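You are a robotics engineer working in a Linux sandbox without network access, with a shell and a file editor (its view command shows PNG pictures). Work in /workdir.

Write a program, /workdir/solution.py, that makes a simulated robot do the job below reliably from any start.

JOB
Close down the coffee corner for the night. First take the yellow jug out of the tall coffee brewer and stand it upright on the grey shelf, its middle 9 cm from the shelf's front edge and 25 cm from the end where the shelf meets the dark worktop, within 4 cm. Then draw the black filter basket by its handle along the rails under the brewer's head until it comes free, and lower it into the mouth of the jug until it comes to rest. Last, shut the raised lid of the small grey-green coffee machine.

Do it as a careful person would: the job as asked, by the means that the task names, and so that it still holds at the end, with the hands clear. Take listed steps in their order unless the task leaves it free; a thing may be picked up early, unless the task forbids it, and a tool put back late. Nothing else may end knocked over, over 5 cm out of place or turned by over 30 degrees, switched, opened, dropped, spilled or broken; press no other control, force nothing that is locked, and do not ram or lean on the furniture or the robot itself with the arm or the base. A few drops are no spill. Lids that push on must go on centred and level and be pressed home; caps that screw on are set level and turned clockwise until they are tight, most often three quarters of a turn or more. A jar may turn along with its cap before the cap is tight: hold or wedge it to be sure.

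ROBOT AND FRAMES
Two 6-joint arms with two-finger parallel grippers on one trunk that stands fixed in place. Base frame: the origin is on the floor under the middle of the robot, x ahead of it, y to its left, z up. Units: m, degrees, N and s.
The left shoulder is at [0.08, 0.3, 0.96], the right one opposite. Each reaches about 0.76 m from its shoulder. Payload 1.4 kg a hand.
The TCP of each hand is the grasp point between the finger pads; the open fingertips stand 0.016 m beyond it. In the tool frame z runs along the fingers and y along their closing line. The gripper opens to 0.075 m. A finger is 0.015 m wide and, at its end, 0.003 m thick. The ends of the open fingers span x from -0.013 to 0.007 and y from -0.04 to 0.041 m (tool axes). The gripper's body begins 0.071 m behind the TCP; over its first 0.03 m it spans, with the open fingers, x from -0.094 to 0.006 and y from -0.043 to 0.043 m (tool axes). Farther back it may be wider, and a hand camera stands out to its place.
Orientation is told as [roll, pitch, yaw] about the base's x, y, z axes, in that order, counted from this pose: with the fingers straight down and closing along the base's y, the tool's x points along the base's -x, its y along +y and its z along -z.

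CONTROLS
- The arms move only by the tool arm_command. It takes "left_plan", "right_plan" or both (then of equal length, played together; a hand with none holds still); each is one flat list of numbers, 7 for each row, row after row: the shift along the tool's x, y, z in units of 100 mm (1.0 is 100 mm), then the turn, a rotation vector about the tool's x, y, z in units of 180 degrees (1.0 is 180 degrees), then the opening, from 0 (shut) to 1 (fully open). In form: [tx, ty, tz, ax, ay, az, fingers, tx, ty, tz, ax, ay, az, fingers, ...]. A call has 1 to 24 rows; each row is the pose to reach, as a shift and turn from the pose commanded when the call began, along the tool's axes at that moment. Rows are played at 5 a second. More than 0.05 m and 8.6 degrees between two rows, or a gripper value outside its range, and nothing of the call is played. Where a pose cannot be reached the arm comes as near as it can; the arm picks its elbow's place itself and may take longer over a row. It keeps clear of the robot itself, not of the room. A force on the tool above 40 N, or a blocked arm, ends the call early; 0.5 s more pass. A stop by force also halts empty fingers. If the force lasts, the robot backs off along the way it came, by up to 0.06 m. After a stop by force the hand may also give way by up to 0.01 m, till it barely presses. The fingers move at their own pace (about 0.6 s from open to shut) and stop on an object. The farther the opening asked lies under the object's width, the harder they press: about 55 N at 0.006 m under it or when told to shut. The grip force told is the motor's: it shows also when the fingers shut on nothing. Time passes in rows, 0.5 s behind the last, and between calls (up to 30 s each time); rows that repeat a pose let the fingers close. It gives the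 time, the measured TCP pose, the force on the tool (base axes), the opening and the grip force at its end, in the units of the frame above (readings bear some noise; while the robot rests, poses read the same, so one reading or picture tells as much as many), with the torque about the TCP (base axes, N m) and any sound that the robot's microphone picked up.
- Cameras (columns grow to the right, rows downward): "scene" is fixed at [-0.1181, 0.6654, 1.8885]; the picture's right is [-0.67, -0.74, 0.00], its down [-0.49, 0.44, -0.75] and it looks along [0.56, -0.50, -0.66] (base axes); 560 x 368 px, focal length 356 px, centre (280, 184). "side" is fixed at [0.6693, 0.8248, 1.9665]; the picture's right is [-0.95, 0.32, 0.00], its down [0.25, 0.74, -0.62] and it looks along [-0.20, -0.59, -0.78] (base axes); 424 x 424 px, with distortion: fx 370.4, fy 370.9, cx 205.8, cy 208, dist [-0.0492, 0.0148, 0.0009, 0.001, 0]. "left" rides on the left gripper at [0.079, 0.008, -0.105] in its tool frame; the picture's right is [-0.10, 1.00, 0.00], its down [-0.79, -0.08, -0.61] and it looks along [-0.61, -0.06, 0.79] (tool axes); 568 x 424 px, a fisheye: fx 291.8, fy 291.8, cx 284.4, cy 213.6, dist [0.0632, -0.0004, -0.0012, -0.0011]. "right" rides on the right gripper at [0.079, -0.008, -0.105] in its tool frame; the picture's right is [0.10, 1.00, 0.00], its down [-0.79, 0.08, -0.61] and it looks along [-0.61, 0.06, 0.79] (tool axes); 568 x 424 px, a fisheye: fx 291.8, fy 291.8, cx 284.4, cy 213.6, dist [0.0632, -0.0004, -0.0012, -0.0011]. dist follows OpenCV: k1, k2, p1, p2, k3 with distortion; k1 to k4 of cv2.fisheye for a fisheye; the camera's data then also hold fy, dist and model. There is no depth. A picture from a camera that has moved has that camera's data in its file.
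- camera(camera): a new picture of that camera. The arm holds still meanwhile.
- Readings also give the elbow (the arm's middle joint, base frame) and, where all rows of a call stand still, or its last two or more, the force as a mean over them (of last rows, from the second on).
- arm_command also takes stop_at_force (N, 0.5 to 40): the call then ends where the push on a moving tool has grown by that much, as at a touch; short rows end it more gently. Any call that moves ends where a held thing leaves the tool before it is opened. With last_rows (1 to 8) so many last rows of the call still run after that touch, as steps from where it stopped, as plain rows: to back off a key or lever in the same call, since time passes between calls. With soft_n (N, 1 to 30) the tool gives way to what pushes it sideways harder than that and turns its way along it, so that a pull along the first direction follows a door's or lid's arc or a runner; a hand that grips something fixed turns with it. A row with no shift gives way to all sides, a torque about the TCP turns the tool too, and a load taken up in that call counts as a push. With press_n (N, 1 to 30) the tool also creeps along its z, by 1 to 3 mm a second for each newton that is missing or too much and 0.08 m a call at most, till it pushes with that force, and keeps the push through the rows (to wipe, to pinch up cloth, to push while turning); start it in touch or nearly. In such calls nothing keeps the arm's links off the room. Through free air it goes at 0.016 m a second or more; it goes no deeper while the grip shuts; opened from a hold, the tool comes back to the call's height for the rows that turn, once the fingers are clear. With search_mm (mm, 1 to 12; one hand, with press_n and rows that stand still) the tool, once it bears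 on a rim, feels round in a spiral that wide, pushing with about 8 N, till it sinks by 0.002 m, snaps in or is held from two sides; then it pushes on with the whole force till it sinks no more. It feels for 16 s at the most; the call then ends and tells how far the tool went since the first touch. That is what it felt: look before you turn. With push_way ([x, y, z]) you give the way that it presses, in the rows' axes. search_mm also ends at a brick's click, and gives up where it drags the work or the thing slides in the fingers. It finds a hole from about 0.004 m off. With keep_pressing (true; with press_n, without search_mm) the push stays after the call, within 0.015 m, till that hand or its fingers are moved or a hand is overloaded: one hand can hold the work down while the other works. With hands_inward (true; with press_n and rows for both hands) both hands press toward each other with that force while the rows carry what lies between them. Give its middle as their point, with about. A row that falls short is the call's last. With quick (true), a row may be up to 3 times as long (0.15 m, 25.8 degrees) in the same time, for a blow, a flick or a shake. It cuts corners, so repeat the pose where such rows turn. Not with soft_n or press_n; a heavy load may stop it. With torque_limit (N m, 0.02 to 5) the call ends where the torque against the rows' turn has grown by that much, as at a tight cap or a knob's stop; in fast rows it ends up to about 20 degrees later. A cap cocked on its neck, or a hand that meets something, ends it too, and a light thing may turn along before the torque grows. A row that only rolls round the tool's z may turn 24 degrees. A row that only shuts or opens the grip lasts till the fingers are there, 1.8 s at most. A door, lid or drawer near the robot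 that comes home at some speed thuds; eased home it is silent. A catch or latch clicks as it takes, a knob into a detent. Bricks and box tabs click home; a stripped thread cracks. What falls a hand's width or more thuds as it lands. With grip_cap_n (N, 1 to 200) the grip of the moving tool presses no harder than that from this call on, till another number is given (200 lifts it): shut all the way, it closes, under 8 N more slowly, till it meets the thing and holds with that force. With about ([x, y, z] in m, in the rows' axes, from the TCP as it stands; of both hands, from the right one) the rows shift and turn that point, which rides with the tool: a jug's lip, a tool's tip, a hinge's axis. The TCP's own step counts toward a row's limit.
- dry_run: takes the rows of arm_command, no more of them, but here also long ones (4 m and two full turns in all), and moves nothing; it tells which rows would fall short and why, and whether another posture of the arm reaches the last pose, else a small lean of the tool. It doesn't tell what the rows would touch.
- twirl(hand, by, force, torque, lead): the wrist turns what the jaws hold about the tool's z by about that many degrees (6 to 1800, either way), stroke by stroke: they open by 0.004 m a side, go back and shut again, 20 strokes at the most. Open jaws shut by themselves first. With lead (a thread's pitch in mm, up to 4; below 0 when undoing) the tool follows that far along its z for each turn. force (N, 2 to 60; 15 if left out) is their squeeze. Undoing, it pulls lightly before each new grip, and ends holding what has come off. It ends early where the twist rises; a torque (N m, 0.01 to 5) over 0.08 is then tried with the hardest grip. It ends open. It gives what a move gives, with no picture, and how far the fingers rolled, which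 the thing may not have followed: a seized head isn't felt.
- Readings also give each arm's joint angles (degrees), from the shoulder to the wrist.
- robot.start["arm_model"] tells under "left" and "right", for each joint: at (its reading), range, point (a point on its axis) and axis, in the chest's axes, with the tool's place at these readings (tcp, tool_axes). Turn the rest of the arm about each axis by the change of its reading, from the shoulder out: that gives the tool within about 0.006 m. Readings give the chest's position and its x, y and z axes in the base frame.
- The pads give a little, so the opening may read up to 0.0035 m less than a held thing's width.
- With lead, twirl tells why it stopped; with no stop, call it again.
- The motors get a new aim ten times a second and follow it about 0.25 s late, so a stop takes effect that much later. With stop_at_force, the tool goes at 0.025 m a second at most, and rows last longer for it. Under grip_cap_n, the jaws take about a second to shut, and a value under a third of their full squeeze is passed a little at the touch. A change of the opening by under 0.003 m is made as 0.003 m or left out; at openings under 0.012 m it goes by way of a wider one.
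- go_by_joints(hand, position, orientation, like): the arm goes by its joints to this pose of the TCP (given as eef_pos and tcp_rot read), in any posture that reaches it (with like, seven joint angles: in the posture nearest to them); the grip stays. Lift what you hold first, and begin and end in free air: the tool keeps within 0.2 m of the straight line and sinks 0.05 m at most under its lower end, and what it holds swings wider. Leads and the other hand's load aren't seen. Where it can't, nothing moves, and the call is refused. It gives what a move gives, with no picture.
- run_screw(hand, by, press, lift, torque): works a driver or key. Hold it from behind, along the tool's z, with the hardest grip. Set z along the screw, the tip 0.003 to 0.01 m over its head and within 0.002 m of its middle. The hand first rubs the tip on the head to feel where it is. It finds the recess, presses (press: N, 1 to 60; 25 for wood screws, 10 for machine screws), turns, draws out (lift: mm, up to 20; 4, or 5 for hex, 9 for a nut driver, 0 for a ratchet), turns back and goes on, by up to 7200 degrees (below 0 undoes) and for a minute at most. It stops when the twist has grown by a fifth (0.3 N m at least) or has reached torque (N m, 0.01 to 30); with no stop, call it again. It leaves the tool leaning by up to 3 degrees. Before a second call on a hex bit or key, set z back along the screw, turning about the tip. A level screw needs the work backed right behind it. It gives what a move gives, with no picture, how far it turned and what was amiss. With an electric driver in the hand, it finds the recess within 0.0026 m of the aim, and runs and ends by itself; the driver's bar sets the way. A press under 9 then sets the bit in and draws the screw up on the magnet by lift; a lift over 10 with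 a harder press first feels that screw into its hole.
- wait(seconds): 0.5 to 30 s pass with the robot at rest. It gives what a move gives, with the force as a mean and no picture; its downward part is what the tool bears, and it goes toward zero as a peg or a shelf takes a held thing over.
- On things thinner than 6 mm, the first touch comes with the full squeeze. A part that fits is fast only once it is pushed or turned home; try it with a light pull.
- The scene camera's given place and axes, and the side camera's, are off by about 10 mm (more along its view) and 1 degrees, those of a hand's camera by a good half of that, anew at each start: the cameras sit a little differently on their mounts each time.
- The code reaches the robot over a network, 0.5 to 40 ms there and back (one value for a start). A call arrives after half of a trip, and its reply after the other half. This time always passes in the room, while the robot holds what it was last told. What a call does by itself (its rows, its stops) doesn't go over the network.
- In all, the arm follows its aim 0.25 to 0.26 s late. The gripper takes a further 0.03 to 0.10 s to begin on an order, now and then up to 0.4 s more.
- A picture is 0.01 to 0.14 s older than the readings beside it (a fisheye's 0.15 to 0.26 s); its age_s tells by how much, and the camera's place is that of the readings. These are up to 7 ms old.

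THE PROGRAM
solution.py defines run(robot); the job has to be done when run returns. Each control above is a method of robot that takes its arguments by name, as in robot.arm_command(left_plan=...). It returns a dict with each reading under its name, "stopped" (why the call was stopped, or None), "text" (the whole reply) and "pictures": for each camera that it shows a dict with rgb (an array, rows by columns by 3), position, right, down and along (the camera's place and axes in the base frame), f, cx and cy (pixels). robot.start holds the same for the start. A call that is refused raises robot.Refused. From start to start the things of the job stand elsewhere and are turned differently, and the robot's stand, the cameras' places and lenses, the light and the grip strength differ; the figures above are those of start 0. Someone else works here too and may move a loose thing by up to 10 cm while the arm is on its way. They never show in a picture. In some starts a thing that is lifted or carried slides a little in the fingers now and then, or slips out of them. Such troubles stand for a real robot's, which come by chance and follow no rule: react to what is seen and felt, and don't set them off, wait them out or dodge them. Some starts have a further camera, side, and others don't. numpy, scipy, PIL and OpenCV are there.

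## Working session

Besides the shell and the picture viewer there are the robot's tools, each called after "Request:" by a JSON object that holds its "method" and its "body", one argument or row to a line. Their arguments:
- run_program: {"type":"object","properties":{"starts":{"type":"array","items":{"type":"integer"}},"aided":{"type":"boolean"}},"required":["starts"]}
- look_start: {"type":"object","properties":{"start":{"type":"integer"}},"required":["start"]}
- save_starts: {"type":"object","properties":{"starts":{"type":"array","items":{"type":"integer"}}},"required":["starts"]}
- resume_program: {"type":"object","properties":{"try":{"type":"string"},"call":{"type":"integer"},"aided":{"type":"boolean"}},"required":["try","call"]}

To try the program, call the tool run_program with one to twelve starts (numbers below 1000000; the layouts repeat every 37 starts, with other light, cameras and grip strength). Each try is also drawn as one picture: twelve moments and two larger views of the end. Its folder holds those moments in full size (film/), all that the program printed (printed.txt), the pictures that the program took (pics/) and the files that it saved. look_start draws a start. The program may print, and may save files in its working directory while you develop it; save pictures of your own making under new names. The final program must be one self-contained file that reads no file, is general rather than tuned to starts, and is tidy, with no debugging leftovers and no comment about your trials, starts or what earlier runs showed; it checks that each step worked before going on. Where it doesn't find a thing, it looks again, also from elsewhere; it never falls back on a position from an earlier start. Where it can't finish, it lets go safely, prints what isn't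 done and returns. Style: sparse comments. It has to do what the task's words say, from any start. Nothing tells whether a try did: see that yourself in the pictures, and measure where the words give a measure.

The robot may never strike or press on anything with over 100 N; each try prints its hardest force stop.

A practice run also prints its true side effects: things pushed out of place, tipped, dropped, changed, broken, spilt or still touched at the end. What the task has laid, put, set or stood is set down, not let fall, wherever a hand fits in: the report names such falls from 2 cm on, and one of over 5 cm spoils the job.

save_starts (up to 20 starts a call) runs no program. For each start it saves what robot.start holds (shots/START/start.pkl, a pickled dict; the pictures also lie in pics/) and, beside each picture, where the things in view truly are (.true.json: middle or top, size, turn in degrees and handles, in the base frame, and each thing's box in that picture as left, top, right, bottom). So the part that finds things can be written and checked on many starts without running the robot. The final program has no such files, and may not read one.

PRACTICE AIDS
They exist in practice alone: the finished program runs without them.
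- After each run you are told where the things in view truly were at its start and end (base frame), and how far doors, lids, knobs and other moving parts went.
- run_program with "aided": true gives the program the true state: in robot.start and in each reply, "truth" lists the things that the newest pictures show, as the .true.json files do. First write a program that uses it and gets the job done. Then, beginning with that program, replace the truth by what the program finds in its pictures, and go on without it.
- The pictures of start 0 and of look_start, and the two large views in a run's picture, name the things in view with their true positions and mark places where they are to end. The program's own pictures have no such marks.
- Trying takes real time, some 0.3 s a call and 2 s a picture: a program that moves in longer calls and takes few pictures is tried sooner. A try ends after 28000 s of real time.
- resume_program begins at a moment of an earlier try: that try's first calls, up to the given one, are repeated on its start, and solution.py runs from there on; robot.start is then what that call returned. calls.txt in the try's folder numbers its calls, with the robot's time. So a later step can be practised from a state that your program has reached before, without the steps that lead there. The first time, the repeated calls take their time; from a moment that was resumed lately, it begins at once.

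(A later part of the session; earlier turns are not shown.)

Request:
{"method": "run_program", "body": {
  "starts": [123,127,129,130,131,132,137,140,141,143,144,148]
}}

```text
start 123: the program ran to its end; ended at 172 s after 87 calls; force stops 0; side effects: none; picture: runs/032_start123/film.png
truly, at the start (base frame, m): yellow coffee jug middle [0.541, -0.321, 1.023], turned -165.0 degrees; coffee shelf top [0.55, 0.1, 0.9], turned -90.0 degrees; mesh filter basket middle [0.524, -0.335, 1.273], turned -90.0 degrees; coffee pad machine lid middle [0.637, -0.118, 1.251], turned to 60.0 degrees (shut 0.0, open 95.0); filter coffee brewer cord middle [0.525, -0.453, 0.922]; filter coffee brewer plug middle [0.51, -0.475, 1.0], turned -180.0 degrees; coffee pad machine brew button middle [0.516, -0.118, 1.1], slid to -0.0 (shut 0.0, open 0.004); coffee pad machine middle [0.647, -0.118, 1.035], turned -90.0 degrees; kitchen roll middle [0.765, 0.2, 1.027], turned -90.0 degrees; coffee drawers top drawer middle [0.461, 0.679, 0.766], slid to 0.0 (shut 0.0, open 0.39); steel airpot middle [0.684, 0.066, 1.052], turned -152.0 degrees
truly, at the end (base frame, m): yellow coffee jug middle [0.525, 0.213, 0.995], turned -155.0 degrees; coffee shelf top [0.55, 0.1, 0.9], turned -90.0 degrees; mesh filter basket middle [0.507, 0.2, 1.069], turned -59.0 degrees; coffee pad machine lid middle [0.594, -0.118, 1.193], turned to -0.0 degrees (shut 0.0, open 95.0); filter coffee brewer plug middle [0.51, -0.475, 1.0], turned -180.0 degrees; filter coffee brewer brew button middle [0.464, -0.397, 1.392], slid to -0.0 (shut 0.0, open 0.004); filter coffee brewer cord middle [0.525, -0.453, 0.922]; coffee pad machine brew button middle [0.516, -0.118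, 1.1], slid to -0.0 (shut 0.0, open 0.004); filter coffee brewer tank lid middle [0.594, -0.335, 1.453], turned to -0.0 degrees (shut 0.0, open 100.0)
truly, parts that move: coffee pad machine lid turns from 0 (shut) to 95 (open) degrees: 60 at the start, -0 to 60 on the way, -0 at the end; coffee pad machine brew button slides from 0 (shut) to 4 (open) mm: -0 at the start, -0 to -0 on the way, -0 at the end; coffee drawers top drawer slides from 0 (shut) to 390 (open) mm: 0 at the start, 0 to 0 on the way, 0 at the end; filter coffee brewer brew button slides from 0 (shut) to 4 (open) mm: -0 at the start, -0 to -0 on the way, -0 at the end; filter coffee brewer tank lid turns from 0 (shut) to 100 (open) degrees: -0 at the start, -0 to -0 on the way, -0 at the end; steel airpot lid turns from 0 (shut) to 105 (open) degrees: -0 at the start, -0 to -0 on the way, -0 at the end; steel airpot pump button slides from 0 (shut) to 32 (open) mm: -0 at the start, -0 to -0 on the way, -0 at the end
SURVEY [ 0.126 -0.783] -165 
PLAN right loop az,dip [25.  0.] roll 0.0 G [ 0.103 -0.001  0.125] -> yaw -155
SURVEY [ 0.11  -0.247] -154 
PLAN right handle az,dip [0. 5.] roll 0.0 G [-0.119  0.    -0.002] -> yaw 30
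SURVEY [ 0.11  -0.247] -156 
F 20 True [ 1. -1.  3.] [ 5. -6.]

start 127: the program ran to its end; ended at 180 s after 89 calls; force stops 0; side effects: none; picture: runs/032_start127/film.png
truly, at the start (base frame, m): yellow coffee jug middle [0.556, -0.286, 1.023], turned 176.0 degrees; coffee shelf top [0.55, 0.15, 0.9], turned -90.0 degrees; mesh filter basket middle [0.524, -0.285, 1.273], turned -90.0 degrees; coffee pad machine lid middle [0.637, -0.068, 1.251], turned to 60.0 degrees (shut 0.0, open 95.0); filter coffee brewer cord middle [0.525, -0.403, 0.922]; filter coffee brewer plug middle [0.51, -0.425, 1.0], turned -180.0 degrees; coffee pad machine brew button middle [0.516, -0.068, 1.1], slid to -0.0 (shut 0.0, open 0.004); steel airpot middle [0.684, 0.116, 1.052], turned -152.0 degrees; kitchen roll middle [0.765, 0.25, 1.027], turned -90.0 degrees; coffee pad machine middle [0.647, -0.068, 1.035], turned -90.0 degrees
truly, at the end (base frame, m): yellow coffee jug middle [0.523, 0.247, 0.995], turned -140.0 degrees; coffee shelf top [0.55, 0.15, 0.9], turned -90.0 degrees; mesh filter basket middle [0.506, 0.233, 1.07], turned -50.0 degrees; coffee pad machine lid middle [0.594, -0.068, 1.193], turned to -0.0 degrees (shut 0.0, open 95.0); filter coffee brewer plug middle [0.51, -0.425, 1.0], turned -180.0 degrees; filter coffee brewer brew button middle [0.464, -0.347, 1.392], slid to -0.0 (shut 0.0, open 0.004); filter coffee brewer cord middle [0.525, -0.403, 0.922]
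truly, parts that move: coffee pad machine lid turns from 0 (shut) to 95 (open) degrees: 60 at the start, -0 to 60 on the way, -0 at the end; coffee pad machine brew button slides from 0 (shut) to 4 (open) mm: -0 at the start, -0 to -0 on the way, -0 at the end; filter coffee brewer brew button slides from 0 (shut) to 4 (open) mm: -0 at the start, -0 to -0 on the way, -0 at the end; filter coffee brewer tank lid turns from 0 (shut) to 100 (open) degrees: -0 at the start, -0 to -0 on the way, -0 at the end; steel airpot lid turns from 0 (shut) to 105 (open) degrees: -0 at the start, -0 to -0 on the way, -0 at the end; steel airpot pump button slides from 0 (shut) to 32 (open) mm: -0 at the start, -0 to -0 on the way, -0 at the end
SURVEY [ 0.14  -0.807] 177 
PLAN left loop az,dip [-43.   0.] roll 0.0 G [0.104 0.004 0.125] -> yaw -126
SURVEY [ 0.104 -0.257] -141 
PLAN right handle az,dip [0. 5.] roll 0.0 G [-0.119  0.    -0.002] -> yaw 40
SURVEY [ 0.103 -0.257] -141 
F 20 True [ 2. -1.  2.] [15. -6.]

start 129: the program ran to its end; ended at 204 s after 106 calls; force stops 0; side effects: none; picture: runs/032_start129/film.png
truly, at the start (base frame, m): yellow coffee jug middle [0.599, -0.176, 1.023], turned 59.0 degrees; coffee shelf top [0.55, 0.25, 0.9], turned -90.0 degrees; mesh filter basket middle [0.524, -0.185, 1.273], turned -90.0 degrees; coffee pad machine lid middle [0.637, 0.032, 1.251], turned to 60.0 degrees (shut 0.0, open 95.0); filter coffee brewer plug middle [0.51, -0.325, 1.0], turned -180.0 degrees; steel airpot middle [0.684, 0.216, 1.052], turned -152.0 degrees; coffee pad machine brew button middle [0.516, 0.032, 1.1], slid to -0.0 (shut 0.0, open 0.004); coffee pad machine middle [0.647, 0.032, 1.035], turned -90.0 degrees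; kitchen roll middle [0.765, 0.35, 1.027], turned -90.0 degrees
truly, at the end (base frame, m): yellow coffee jug middle [0.528, 0.384, 0.995], turned 66.0 degrees; coffee shelf top [0.55, 0.25, 0.9], turned -90.0 degrees; mesh filter basket middle [0.488, 0.326, 1.059], turned -42.0 degrees; coffee pad machine lid middle [0.594, 0.032, 1.193], turned to -0.0 degrees (shut 0.0, open 95.0); filter coffee brewer plug middle [0.51, -0.325, 1.0], turned -180.0 degrees; filter coffee brewer brew button middle [0.464, -0.247, 1.392], slid to -0.0 (shut 0.0, open 0.004); filter coffee brewer cord middle [0.525, -0.303, 0.922]
truly, parts that move: coffee pad machine lid turns from 0 (shut) to 95 (open) degrees: 60 at the start, -0 to 60 on the way, -0 at the end; coffee pad machine brew button slides from 0 (shut) to 4 (open) mm: -0 at the start, -0 to -0 on the way, -0 at the end; steel airpot lid turns from 0 (shut) to 105 (open) degrees: -0 at the start, -0 to -0 on the way, -0 at the end; filter coffee brewer brew button slides from 0 (shut) to 4 (open) mm: -0 at the start, -0 to -0 on the way, -0 at the end; filter coffee brewer tank lid turns from 0 (shut) to 100 (open) degrees: -0 at the start, -0 to -0 on the way, -0 at the end; steel airpot pump button slides from 0 (shut) to 32 (open) mm: -0 at the start, -0 to -0 on the way, -0 at the end; coffee drawers top drawer slides from 0 (shut) to 390 (open) mm: 0 at the start, 0 to 0 on the way, 0 at the end
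SURVEY [ 0.143 -0.817] 58 
PLAN right rim az,dip [-1.5 15. ] roll 0.0 G [-0.049 -0.038  0.187] -> yaw 75
SURVEY [ 0.063 -0.802] 74 
PLAN left loop az,dip [-6.5  0. ] roll 0.0 G [ 0.11  -0.006  0.125] -> yaw 74
SURVEY [ 0.077 -0.26 ] 63 
PLAN left handle az,dip [-60.   0.] roll 1.0 G [-0.123  0.     0.   ] -> yaw 57
SURVEY [ 0.077 -0.261] 63 
F 12 True [ 3. -0.  3.] [-25.  -6.]

start 130: the program ran to its end; ended at 178 s after 88 calls; force stops 0; side effects: none; picture: runs/032_start130/film.png
truly, at the start (base frame, m): yellow coffee jug middle [0.561, -0.297, 1.023], turned -180.0 degrees; coffee shelf top [0.55, 0.1, 0.9], turned -90.0 degrees; mesh filter basket middle [0.524, -0.335, 1.273], turned -90.0 degrees; coffee pad machine lid middle [0.637, -0.118, 1.251], turned to 60.0 degrees (shut 0.0, open 95.0); filter coffee brewer cord middle [0.525, -0.453, 0.922]; filter coffee brewer plug middle [0.51, -0.475, 1.0], turned -180.0 degrees; coffee pad machine brew button middle [0.516, -0.118, 1.1], slid to -0.0 (shut 0.0, open 0.004); coffee pad machine middle [0.647, -0.118, 1.035], turned -90.0 degrees; coffee drawers top drawer middle [0.461, 0.679, 0.766], slid to 0.0 (shut 0.0, open 0.39); kitchen roll middle [0.765, 0.2, 1.027], turned -90.0 degrees; steel airpot middle [0.684, 0.066, 1.052], turned -152.0 degrees
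truly, at the end (base frame, m): yellow coffee jug middle [0.523, 0.209, 0.995], turned -143.0 degrees; coffee shelf top [0.55, 0.1, 0.9], turned -90.0 degrees; mesh filter basket middle [0.501, 0.201, 1.069], turned -60.0 degrees; coffee pad machine lid middle [0.594, -0.118, 1.193], turned to -0.0 degrees (shut 0.0, open 95.0); filter coffee brewer plug middle [0.51, -0.475, 1.0], turned -180.0 degrees; filter coffee brewer brew button middle [0.464, -0.397, 1.392], slid to -0.0 (shut 0.0, open 0.004); filter coffee brewer cord middle [0.525, -0.453, 0.922]; coffee pad machine brew button middle [0.516, -0.118, 1.1], slid to -0.0 (shut 0.0, open 0.004); filter coffee brewer tank lid middle [0.594, -0.335, 1.453], turned to -0.0 degrees (shut 0.0, open 100.0)
truly, parts that move: coffee pad machine lid turns from 0 (shut) to 95 (open) degrees: 60 at the start, -0 to 60 on the way, -0 at the end; coffee pad machine brew button slides from 0 (shut) to 4 (open) mm: -0 at the start, -0 to -0 on the way, -0 at the end; coffee drawers top drawer slides from 0 (shut) to 390 (open) mm: 0 at the start, 0 to 0 on the way, 0 at the end; filter coffee brewer brew button slides from 0 (shut) to 4 (open) mm: -0 at the start, -0 to -0 on the way, -0 at the end; filter coffee brewer tank lid turns from 0 (shut) to 100 (open) degrees: -0 at the start, -0 to -0 on the way, -0 at the end; steel airpot lid turns from 0 (shut) to 105 (open) degrees: -0 at the start, -0 to -0 on the way, -0 at the end; steel airpot pump button slides from 0 (shut) to 32 (open) mm: -0 at the start, -0 to -0 on the way, -0 at the end
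SURVEY [ 0.145 -0.766] -177 
PLAN right loop az,dip [-17.  10.] roll 0.0 G [0.103 0.002 0.124] -> yaw -147
SURVEY [ 0.104 -0.245] -142 
PLAN right handle az,dip [0. 5.] roll 0.0 G [-0.119  0.    -0.002] -> yaw 30
SURVEY [ 0.104 -0.245] -142 
F 12 True [1. 0. 2.] [ 5. -6.]

start 131: the program ran to its end; ended at 171 s after 84 calls; force stops 0; side effects: none; picture: runs/032_start131/film.png
truly, at the start (base frame, m): yellow coffee jug middle [0.579, -0.113, 1.023], turned -95.0 degrees; coffee shelf top [0.55, 0.3, 0.9], turned -90.0 degrees; mesh filter basket middle [0.524, -0.135, 1.273], turned -90.0 degrees; coffee pad machine lid middle [0.637, 0.082, 1.251], turned to 60.0 degrees (shut 0.0, open 95.0); filter coffee brewer plug middle [0.51, -0.275, 1.0], turned -180.0 degrees; coffee pad machine brew button middle [0.516, 0.082, 1.1], slid to -0.0 (shut 0.0, open 0.004); steel airpot middle [0.684, 0.266, 1.052], turned -152.0 degrees; coffee pad machine middle [0.647, 0.082, 1.035], turned -90.0 degrees; kitchen roll middle [0.765, 0.4, 1.027], turned -90.0 degrees; pad machine water tank middle [0.742, 0.082, 1.038], turned -90.0 degrees
truly, at the end (base frame, m): yellow coffee jug middle [0.533, 0.404, 0.995], turned -103.0 degrees; coffee shelf top [0.55, 0.3, 0.9], turned -90.0 degrees; mesh filter basket middle [0.491, 0.428, 1.069], turned -90.0 degrees; coffee pad machine lid middle [0.594, 0.082, 1.193], turned to -0.0 degrees (shut 0.0, open 95.0); filter coffee brewer plug middle [0.51, -0.275, 1.0], turned -180.0 degrees; filter coffee brewer cord middle [0.525, -0.253, 0.922]; filter coffee brewer brew button middle [0.464, -0.197, 1.392], slid to -0.0 (shut 0.0, open 0.004)
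truly, parts that move: coffee pad machine lid turns from 0 (shut) to 95 (open) degrees: 60 at the start, -0 to 60 on the way, -0 at the end; coffee pad machine brew button slides from 0 (shut) to 4 (open) mm: -0 at the start, -0 to -0 on the way, -0 at the end; steel airpot lid turns from 0 (shut) to 105 (open) degrees: -0 at the start, -0 to -0 on the way, -0 at the end; filter coffee brewer brew button slides from 0 (shut) to 4 (open) mm: -0 at the start, -0 to -0 on the way, -0 at the end; filter coffee brewer tank lid turns from 0 (shut) to 100 (open) degrees: -0 at the start, -0 to -0 on the way, -0 at the end; steel airpot pump button slides from 0 (shut) to 32 (open) mm: -0 at the start, -0 to -0 on the way, -0 at the end
SURVEY [ 0.14  -0.756] -94 
PLAN left loop az,dip [-14.5   0. ] roll 0.0 G [0.11  0.006 0.125] -> yaw -104
SURVEY [ 0.101 -0.241] -104 
PLAN left handle az,dip [  0. -15.] roll 0.0 G [-0.119  0.    -0.002] -> yaw 0
SURVEY [ 0.1   -0.241] -104 
F 12 True [ 3. -0.  2.] [-5. -6.]

start 132: the program ran to its end; ended at 169 s after 84 calls; force stops 0; side effects: none; picture: runs/032_start132/film.png
truly, at the start (base frame, m): yellow coffee jug middle [0.525, -0.259, 1.023], turned -96.0 degrees; coffee shelf top [0.5, 0.15, 0.9], turned -90.0 degrees; mesh filter basket middle [0.474, -0.285, 1.273], turned -90.0 degrees; coffee pad machine lid middle [0.587, -0.068, 1.251], turned to 60.0 degrees (shut 0.0, open 95.0); filter coffee brewer cord middle [0.475, -0.403, 0.922]; filter coffee brewer plug middle [0.46, -0.425, 1.0], turned -180.0 degrees; coffee pad machine middle [0.597, -0.068, 1.035], turned -90.0 degrees; steel airpot middle [0.634, 0.116, 1.052], turned -152.0 degrees; kitchen roll middle [0.715, 0.25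, 1.027], turned -90.0 degrees
truly, at the end (base frame, m): yellow coffee jug middle [0.482, 0.25, 0.995], turned -92.0 degrees; coffee shelf top [0.5, 0.15, 0.9], turned -90.0 degrees; mesh filter basket middle [0.445, 0.252, 1.059], turned -56.0 degrees; coffee pad machine lid middle [0.544, -0.068, 1.193], turned to -0.0 degrees (shut 0.0, open 95.0); filter coffee brewer plug middle [0.46, -0.425, 1.0], turned -180.0 degrees; filter coffee brewer brew button middle [0.414, -0.347, 1.392], slid to -0.0 (shut 0.0, open 0.004); filter coffee brewer cord middle [0.475, -0.403, 0.922]; coffee pad machine brew button middle [0.466, -0.068, 1.1], slid to -0.0 (shut 0.0, open 0.004); filter coffee brewer tank lid middle [0.544, -0.285, 1.453], turned to -0.0 degrees (shut 0.0, open 100.0)
truly, parts that move: coffee pad machine lid turns from 0 (shut) to 95 (open) degrees: 60 at the start, -0 to 60 on the way, -0 at the end; steel airpot lid turns from 0 (shut) to 105 (open) degrees: -0 at the start, -0 to -0 on the way, -0 at the end; steel airpot pump button slides from 0 (shut) to 32 (open) mm: -0 at the start, -0 to -0 on the way, -0 at the end; coffee pad machine brew button slides from 0 (shut) to 4 (open) mm: -0 at the start, -0 to -0 on the way, -0 at the end; filter coffee brewer brew button slides from 0 (shut) to 4 (open) mm: -0 at the start, -0 to -0 on the way, -0 at the end; filter coffee brewer tank lid turns from 0 (shut) to 100 (open) degrees: -0 at the start, -0 to -0 on the way, -0 at the end
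SURVEY [ 0.137 -0.753] -94 
PLAN right loop az,dip [15.5 10. ] roll 0.0 G [0.107 0.006 0.124] -> yaw -94
SURVEY [ 0.095 -0.243] -93 
PLAN right handle az,dip [0. 0.] roll -1.0 G [-0.123  0.     0.   ] -> yaw 30
SURVEY [ 0.093 -0.244] -93 
F 20 True [ 1. -0.  3.] [ 0. -6.]

start 137: the program ran to its end; ended at 229 s after 114 calls; force stops 0; side effects: none; picture: runs/032_start137/film.png
truly, at the start (base frame, m): yellow coffee jug middle [0.54, -0.173, 1.023], turned 5.0 degrees; coffee shelf top [0.55, 0.25, 0.9], turned -90.0 degrees; mesh filter basket middle [0.524, -0.185, 1.273], turned -90.0 degrees; coffee pad machine lid middle [0.637, 0.032, 1.251], turned to 60.0 degrees (shut 0.0, open 95.0); filter coffee brewer plug middle [0.51, -0.325, 1.0], turned -180.0 degrees; steel airpot middle [0.684, 0.216, 1.052], turned -152.0 degrees; coffee pad machine brew button middle [0.516, 0.032, 1.1], slid to -0.0 (shut 0.0, open 0.004); coffee pad machine middle [0.647, 0.032, 1.035], turned -90.0 degrees; kitchen roll middle [0.765, 0.35, 1.027], turned -90.0 degrees
truly, at the end (base frame, m): yellow coffee jug middle [0.517, 0.372, 0.995], turned 110.0 degrees; coffee shelf top [0.55, 0.25, 0.9], turned -90.0 degrees; mesh filter basket middle [0.502, 0.31, 1.059], turned -34.0 degrees; coffee pad machine lid middle [0.594, 0.032, 1.193], turned to -0.0 degrees (shut 0.0, open 95.0); filter coffee brewer plug middle [0.51, -0.325, 1.0], turned -180.0 degrees; filter coffee brewer brew button middle [0.464, -0.247, 1.392], slid to -0.0 (shut 0.0, open 0.004); filter coffee brewer cord middle [0.525, -0.303, 0.922]
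truly, parts that move: coffee pad machine lid turns from 0 (shut) to 95 (open) degrees: 60 at the start, -0 to 60 on the way, -0 at the end; coffee pad machine brew button slides from 0 (shut) to 4 (open) mm: -0 at the start, -0 to -0 on the way, -0 at the end; steel airpot lid turns from 0 (shut) to 105 (open) degrees: -0 at the start, -0 to -0 on the way, -0 at the end; filter coffee brewer brew button slides from 0 (shut) to 4 (open) mm: -0 at the start, -0 to -0 on the way, -0 at the end; filter coffee brewer tank lid turns from 0 (shut) to 100 (open) degrees: -0 at the start, -0 to -0 on the way, -0 at the end; steel airpot pump button slides from 0 (shut) to 32 (open) mm: -0 at the start, -0 to -0 on the way, -0 at the end
SURVEY [ 0.073 -0.796] 6 
PLAN right rim az,dip [-24.  20.] roll 0.0 G [0.038 0.049 0.184] -> yaw 86
SURVEY [ 0.067 -0.79 ] 84 
PLAN left loop az,dip [-6.  0.] roll 0.0 G [ 0.109 -0.006  0.09 ] -> yaw 104
SURVEY [ 0.086 -0.272] 111 
PLAN left handle az,dip [-60.   0.] roll 1.0 G [-0.123  0.     0.   ] -> yaw 57
SURVEY [ 0.088 -0.274] 111 
F 28 True [ 3. -0.  1.] [-20.  -6.]

start 140: the program ran to its end; ended at 554 s after 280 calls; force stops 0; side effects: yellow jug tipped; picture: runs/032_start140/film.png
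truly, at the start (base frame, m): yellow coffee jug middle [0.561, -0.306, 1.023], turned 6.0 degrees; coffee shelf top [0.55, 0.1, 0.9], turned -90.0 degrees; mesh filter basket middle [0.524, -0.335, 1.273], turned -90.0 degrees; coffee pad machine lid middle [0.637, -0.118, 1.251], turned to 60.0 degrees (shut 0.0, open 95.0); filter coffee brewer cord middle [0.525, -0.453, 0.922]; filter coffee brewer plug middle [0.51, -0.475, 1.0], turned -180.0 degrees; coffee pad machine brew button middle [0.516, -0.118, 1.1], slid to -0.0 (shut 0.0, open 0.004); coffee pad machine middle [0.647, -0.118, 1.035], turned -90.0 degrees; kitchen roll middle [0.765, 0.2, 1.027], turned -90.0 degrees; coffee drawers top drawer middle [0.461, 0.679, 0.766], slid to 0.0 (shut 0.0, open 0.39); steel airpot middle [0.684, 0.066, 1.052], turned -152.0 degrees
truly, at the end (base frame, m): yellow coffee jug middle [0.383, 0.246, 0.051], turned -108.0 degrees; coffee shelf top [0.55, 0.1, 0.9], turned -90.0 degrees; mesh filter basket middle [0.524, -0.335, 1.273], turned -90.0 degrees; coffee pad machine lid middle [0.644, -0.119, 1.251], turned to 59.9 degrees (shut 0.0, open 95.0); filter coffee brewer plug middle [0.51, -0.475, 1.0], turned -180.0 degrees; filter coffee brewer brew button middle [0.464, -0.397, 1.392], slid to -0.0 (shut 0.0, open 0.004); filter coffee brewer cord middle [0.525, -0.453, 0.922]; coffee pad machine brew button middle [0.523, -0.122, 1.1], slid to -0.0 (shut 0.0, open 0.004); filter coffee brewer tank lid middle [0.594, -0.335, 1.453], turned to -0.0 degrees (shut 0.0, open 100.0)
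truly, parts that move: coffee pad machine lid turns from 0 (shut) to 95 (open) degrees: 60 at the start, 59.9 to 60 on the way, 59.9 at the end; coffee pad machine brew button slides from 0 (shut) to 4 (open) mm: -0 at the start, -0 to -0 on the way, -0 at the end; coffee drawers top drawer slides from 0 (shut) to 390 (open) mm: 0 at the start, 0 to 0 on the way, 0 at the end; filter coffee brewer brew button slides from 0 (shut) to 4 (open) mm: -0 at the start, -0 to -0 on the way, -0 at the end; filter coffee brewer tank lid turns from 0 (shut) to 100 (open) degrees: -0 at the start, -0 to -0 on the way, -0 at the end; steel airpot lid turns from 0 (shut) to 105 (open) degrees: -0 at the start, -0 to -0 on the way, -0 at the end; steel airpot pump button slides from 0 (shut) to 32 (open) mm: -0 at the start, -0 to -0 on the way, -0 at the end
SURVEY [ 0.094 -0.779] 10 
PLAN right rim az,dip [-49.5  20. ] roll 0.0 G [-0.049 -0.038  0.184] -> yaw 77
SURVEY [ 0.069 -0.786] 72 
PLAN right loop az,dip [-18.   0.] roll 0.0 G [ 0.109 -0.006  0.09 ] -> yaw 129
SURVEY [ 0.061 -0.799] 126 
PLAN left loop az,dip [-44.   0.] roll 0.0 G [ 0.103 -0.001  0.125] -> yaw 136
  SOUND 87 ['heard: thud']
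Trying again, as the jug is not to be found standing.
Trying again, as the jug is not to be found standing.
Trying again, as the jug is not to be found standing.
Trying again, as the jug is not to be found standing.
Trying again, as the jug is not to be found standing.
Trying again, as the jug is not to be found standing.
Trying again, as the jug is not to be found standing.
Giving up, as the jug is not to be found standing. Not done: lowering the basket into the jug; shutting the lid.

start 141: the program ran to its end; ended at 171 s after 86 calls; force stops 0; side effects: none; picture: runs/032_start141/film.png
truly, at the start (base frame, m): yellow coffee jug middle [0.519, -0.27, 1.023], turned -107.0 degrees; coffee shelf top [0.5, 0.15, 0.9], turned -90.0 degrees; mesh filter basket middle [0.474, -0.285, 1.273], turned -90.0 degrees; coffee pad machine lid middle [0.587, -0.068, 1.251], turned to 60.0 degrees (shut 0.0, open 95.0); filter coffee brewer cord middle [0.475, -0.403, 0.922]; filter coffee brewer plug middle [0.46, -0.425, 1.0], turned -180.0 degrees; coffee pad machine middle [0.597, -0.068, 1.035], turned -90.0 degrees; steel airpot middle [0.634, 0.116, 1.052], turned -152.0 degrees; kitchen roll middle [0.715, 0.25, 1.027], turned -90.0 degrees
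truly, at the end (base frame, m): yellow coffee jug middle [0.484, 0.251, 0.995], turned -86.0 degrees; coffee shelf top [0.5, 0.15, 0.9], turned -90.0 degrees; mesh filter basket middle [0.448, 0.248, 1.059], turned -51.0 degrees; coffee pad machine lid middle [0.544, -0.068, 1.193], turned to -0.0 degrees (shut 0.0, open 95.0); filter coffee brewer plug middle [0.46, -0.425, 1.0], turned -180.0 degrees; filter coffee brewer brew button middle [0.414, -0.347, 1.392], slid to -0.0 (shut 0.0, open 0.004); filter coffee brewer cord middle [0.475, -0.403, 0.922]; coffee pad machine brew button middle [0.466, -0.068, 1.1], slid to -0.0 (shut 0.0, open 0.004); filter coffee brewer tank lid middle [0.544, -0.285, 1.453], turned to -0.0 degrees (shut 0.0, open 100.0); kitchen roll middle [0.715, 0.25, 1.027], turned -90.0 degrees; steel airpot lid middle [0.665, 0.113, 1.23], turned to -0.0 degrees (shut 0.0, open 105.0)
truly, parts that move: coffee pad machine lid turns from 0 (shut) to 95 (open) degrees: 60 at the start, -0 to 60 on the way, -0 at the end; steel airpot lid turns from 0 (shut) to 105 (open) degrees: -0 at the start, -0 to -0 on the way, -0 at the end; steel airpot pump button slides from 0 (shut) to 32 (open) mm: -0 at the start, -0 to -0 on the way, -0 at the end; coffee pad machine brew button slides from 0 (shut) to 4 (open) mm: -0 at the start, -0 to -0 on the way, -0 at the end; filter coffee brewer brew button slides from 0 (shut) to 4 (open) mm: -0 at the start, -0 to -0 on the way, -0 at the end; filter coffee brewer tank lid turns from 0 (shut) to 100 (open) degrees: -0 at the start, -0 to -0 on the way, -0 at the end
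SURVEY [ 0.137 -0.764] -108 
PLAN right loop az,dip [12.  0.] roll 0.0 G [0.106 0.005 0.125] -> yaw -88
SURVEY [ 0.095 -0.242] -88 
PLAN right handle az,dip [0. 0.] roll -1.0 G [-0.123  0.     0.   ] -> yaw 40
SURVEY [ 0.093 -0.243] -87 
F 20 True [ 1. -0.  2.] [ 0. -6.]

start 143: the program ran to its end; ended at 168 s after 85 calls; force stops 0; side effects: none; picture: runs/032_start143/film.png
truly, at the start (base frame, m): yellow coffee jug middle [0.556, -0.269, 1.023], turned -139.0 degrees; coffee shelf top [0.55, 0.15, 0.9], turned -90.0 degrees; mesh filter basket middle [0.524, -0.285, 1.273], turned -90.0 degrees; coffee pad machine lid middle [0.637, -0.068, 1.251], turned to 60.0 degrees (shut 0.0, open 95.0); filter coffee brewer cord middle [0.525, -0.403, 0.922]; filter coffee brewer plug middle [0.51, -0.425, 1.0], turned -180.0 degrees; coffee pad machine brew button middle [0.516, -0.068, 1.1], slid to -0.0 (shut 0.0, open 0.004); steel airpot middle [0.684, 0.116, 1.052], turned -152.0 degrees; kitchen roll middle [0.765, 0.25, 1.027], turned -90.0 degrees; coffee pad machine middle [0.647, -0.068, 1.035], turned -90.0 degrees; coffee drawers top drawer middle [0.461, 0.729, 0.766], slid to 0.0 (shut 0.0, open 0.39)
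truly, at the end (base frame, m): yellow coffee jug middle [0.536, 0.253, 0.995], turned -89.0 degrees; coffee shelf top [0.55, 0.15, 0.9], turned -90.0 degrees; mesh filter basket middle [0.5, 0.251, 1.059], turned -53.0 degrees; coffee pad machine lid middle [0.594, -0.068, 1.193], turned to -0.0 degrees (shut 0.0, open 95.0); filter coffee brewer plug middle [0.51, -0.425, 1.0], turned -180.0 degrees; filter coffee brewer brew button middle [0.464, -0.347, 1.392], slid to -0.0 (shut 0.0, open 0.004); filter coffee brewer cord middle [0.525, -0.403, 0.922]; coffee pad machine brew button middle [0.516, -0.068, 1.1], slid to -0.0 (shut 0.0, open 0.004)
truly, parts that move: coffee pad machine lid turns from 0 (shut) to 95 (open) degrees: 60 at the start, -0 to 60 on the way, -0 at the end; coffee pad machine brew button slides from 0 (shut) to 4 (open) mm: -0 at the start, -0 to -0 on the way, -0 at the end; coffee drawers top drawer slides from 0 (shut) to 390 (open) mm: 0 at the start, 0 to 0 on the way, 0 at the end; filter coffee brewer brew button slides from 0 (shut) to 4 (open) mm: -0 at the start, -0 to -0 on the way, -0 at the end; filter coffee brewer tank lid turns from 0 (shut) to 100 (open) degrees: -0 at the start, -0 to -0 on the way, -0 at the end; steel airpot lid turns from 0 (shut) to 105 (open) degrees: -0 at the start, -0 to -0 on the way, -0 at the end; steel airpot pump button slides from 0 (shut) to 32 (open) mm: -0 at the start, -0 to -0 on the way, -0 at the end
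SURVEY [ 0.136 -0.771] -141 
PLAN right loop az,dip [-31.   0.] roll 0.0 G [0.107 0.006 0.125] -> yaw -91
SURVEY [ 0.098 -0.241] -90 
PLAN right handle az,dip [0. 5.] roll 0.0 G [-0.119  0.    -0.002] -> yaw 40
SURVEY [ 0.096 -0.242] -90 
F 12 True [ 1. -1.  3.] [15. -6.]

start 144: the program ran to its end; ended at 174 s after 84 calls; force stops 0; side effects: none; picture: runs/032_start144/film.png
truly, at the start (base frame, m): yellow coffee jug middle [0.563, -0.099, 1.023], turned -170.0 degrees; coffee shelf top [0.55, 0.3, 0.9], turned -90.0 degrees; mesh filter basket middle [0.524, -0.135, 1.273], turned -90.0 degrees; coffee pad machine lid middle [0.637, 0.082, 1.251], turned to 60.0 degrees (shut 0.0, open 95.0); filter coffee brewer plug middle [0.51, -0.275, 1.0], turned -180.0 degrees; coffee pad machine brew button middle [0.516, 0.082, 1.1], slid to -0.0 (shut 0.0, open 0.004); steel airpot middle [0.684, 0.266, 1.052], turned -152.0 degrees; coffee pad machine middle [0.647, 0.082, 1.035], turned -90.0 degrees; kitchen roll middle [0.765, 0.4, 1.027], turned -90.0 degrees; pad machine water tank middle [0.742, 0.082, 1.038], turned -90.0 degrees
truly, at the end (base frame, m): yellow coffee jug middle [0.523, 0.402, 0.995], turned -123.0 degrees; coffee shelf top [0.55, 0.3, 0.9], turned -90.0 degrees; mesh filter basket middle [0.492, 0.421, 1.059], turned -87.0 degrees; coffee pad machine lid middle [0.594, 0.082, 1.193], turned to -0.0 degrees (shut 0.0, open 95.0); filter coffee brewer plug middle [0.51, -0.275, 1.0], turned -180.0 degrees; filter coffee brewer cord middle [0.525, -0.253, 0.922]; filter coffee brewer brew button middle [0.464, -0.197, 1.392], slid to -0.0 (shut 0.0, open 0.004)
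truly, parts that move: coffee pad machine lid turns from 0 (shut) to 95 (open) degrees: 60 at the start, -0 to 60 on the way, -0 at the end; coffee pad machine brew button slides from 0 (shut) to 4 (open) mm: -0 at the start, -0 to -0 on the way, -0 at the end; steel airpot lid turns from 0 (shut) to 105 (open) degrees: -0 at the start, -0 to -0 on the way, -0 at the end; steel airpot pump button slides from 0 (shut) to 32 (open) mm: -0 at the start, -0 to -0 on the way, -0 at the end; filter coffee brewer brew button slides from 0 (shut) to 4 (open) mm: -0 at the start, -0 to -0 on the way, -0 at the end; filter coffee brewer tank lid turns from 0 (shut) to 100 (open) degrees: -0 at the start, -0 to -0 on the way, -0 at the end
SURVEY [ 0.148 -0.764] -171 
PLAN left loop az,dip [-21.   0.] roll 0.0 G [0.104 0.003 0.125] -> yaw -124
SURVEY [ 0.1   -0.246] -122 
PLAN left handle az,dip [  0. -15.] roll 0.0 G [-0.119  0.    -0.002] -> yaw 0
SURVEY [ 0.099 -0.247] -123 
F 20 True [ 2. -0.  1.] [ 0. -6.]

start 148: the program ran to its end; ended at 172 s after 82 calls; force stops 0; side effects: none; picture: runs/032_start148/film.png
truly, at the start (base frame, m): yellow coffee jug middle [0.59, -0.145, 1.023], turned 88.0 degrees; coffee shelf top [0.55, 0.3, 0.9], turned -90.0 degrees; mesh filter basket middle [0.524, -0.135, 1.273], turned -90.0 degrees; coffee pad machine lid middle [0.637, 0.082, 1.251], turned to 60.0 degrees (shut 0.0, open 95.0); filter coffee brewer plug middle [0.51, -0.275, 1.0], turned -180.0 degrees; steel airpot middle [0.684, 0.266, 1.052], turned -152.0 degrees; coffee pad machine middle [0.647, 0.082, 1.035], turned -90.0 degrees; kitchen roll middle [0.765, 0.4, 1.027], turned -90.0 degrees; pad machine water tank middle [0.742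, 0.082, 1.038], turned -90.0 degrees
truly, at the end (base frame, m): yellow coffee jug middle [0.525, 0.428, 0.995], turned 99.0 degrees; coffee shelf top [0.55, 0.3, 0.9], turned -90.0 degrees; mesh filter basket middle [0.487, 0.38, 1.07], turned -64.0 degrees; coffee pad machine lid middle [0.594, 0.082, 1.193], turned to -0.0 degrees (shut 0.0, open 95.0); filter coffee brewer plug middle [0.51, -0.275, 1.0], turned -180.0 degrees; filter coffee brewer cord middle [0.525, -0.253, 0.922]; filter coffee brewer brew button middle [0.464, -0.197, 1.392], slid to -0.0 (shut 0.0, open 0.004)
truly, parts that move: coffee pad machine lid turns from 0 (shut) to 95 (open) degrees: 60 at the start, -0 to 60 on the way, -0 at the end; steel airpot lid turns from 0 (shut) to 105 (open) degrees: -0 at the start, -0 to -0 on the way, -0 at the end; coffee pad machine brew button slides from 0 (shut) to 4 (open) mm: -0 at the start, -0 to -0 on the way, -0 at the end; filter coffee brewer brew button slides from 0 (shut) to 4 (open) mm: -0 at the start, -0 to -0 on the way, -0 at the end; filter coffee brewer tank lid turns from 0 (shut) to 100 (open) degrees: -0 at the start, -0 to -0 on the way, -0 at the end; steel airpot pump button slides from 0 (shut) to 32 (open) mm: -0 at the start, -0 to -0 on the way, -0 at the end
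SURVEY [ 0.148 -0.841] 90 
PLAN left loop az,dip [-10.   0.] roll 0.0 G [ 0.108 -0.006  0.125] -> yaw 100
SURVEY [ 0.09  -0.266] 99 
PLAN left handle az,dip [-60.   0.] roll 1.0 G [-0.123  0.     0.   ] -> yaw 30
SURVEY [ 0.09  -0.269] 99 
F 20 True [1. 0. 3.] [-15.  -6.]
```

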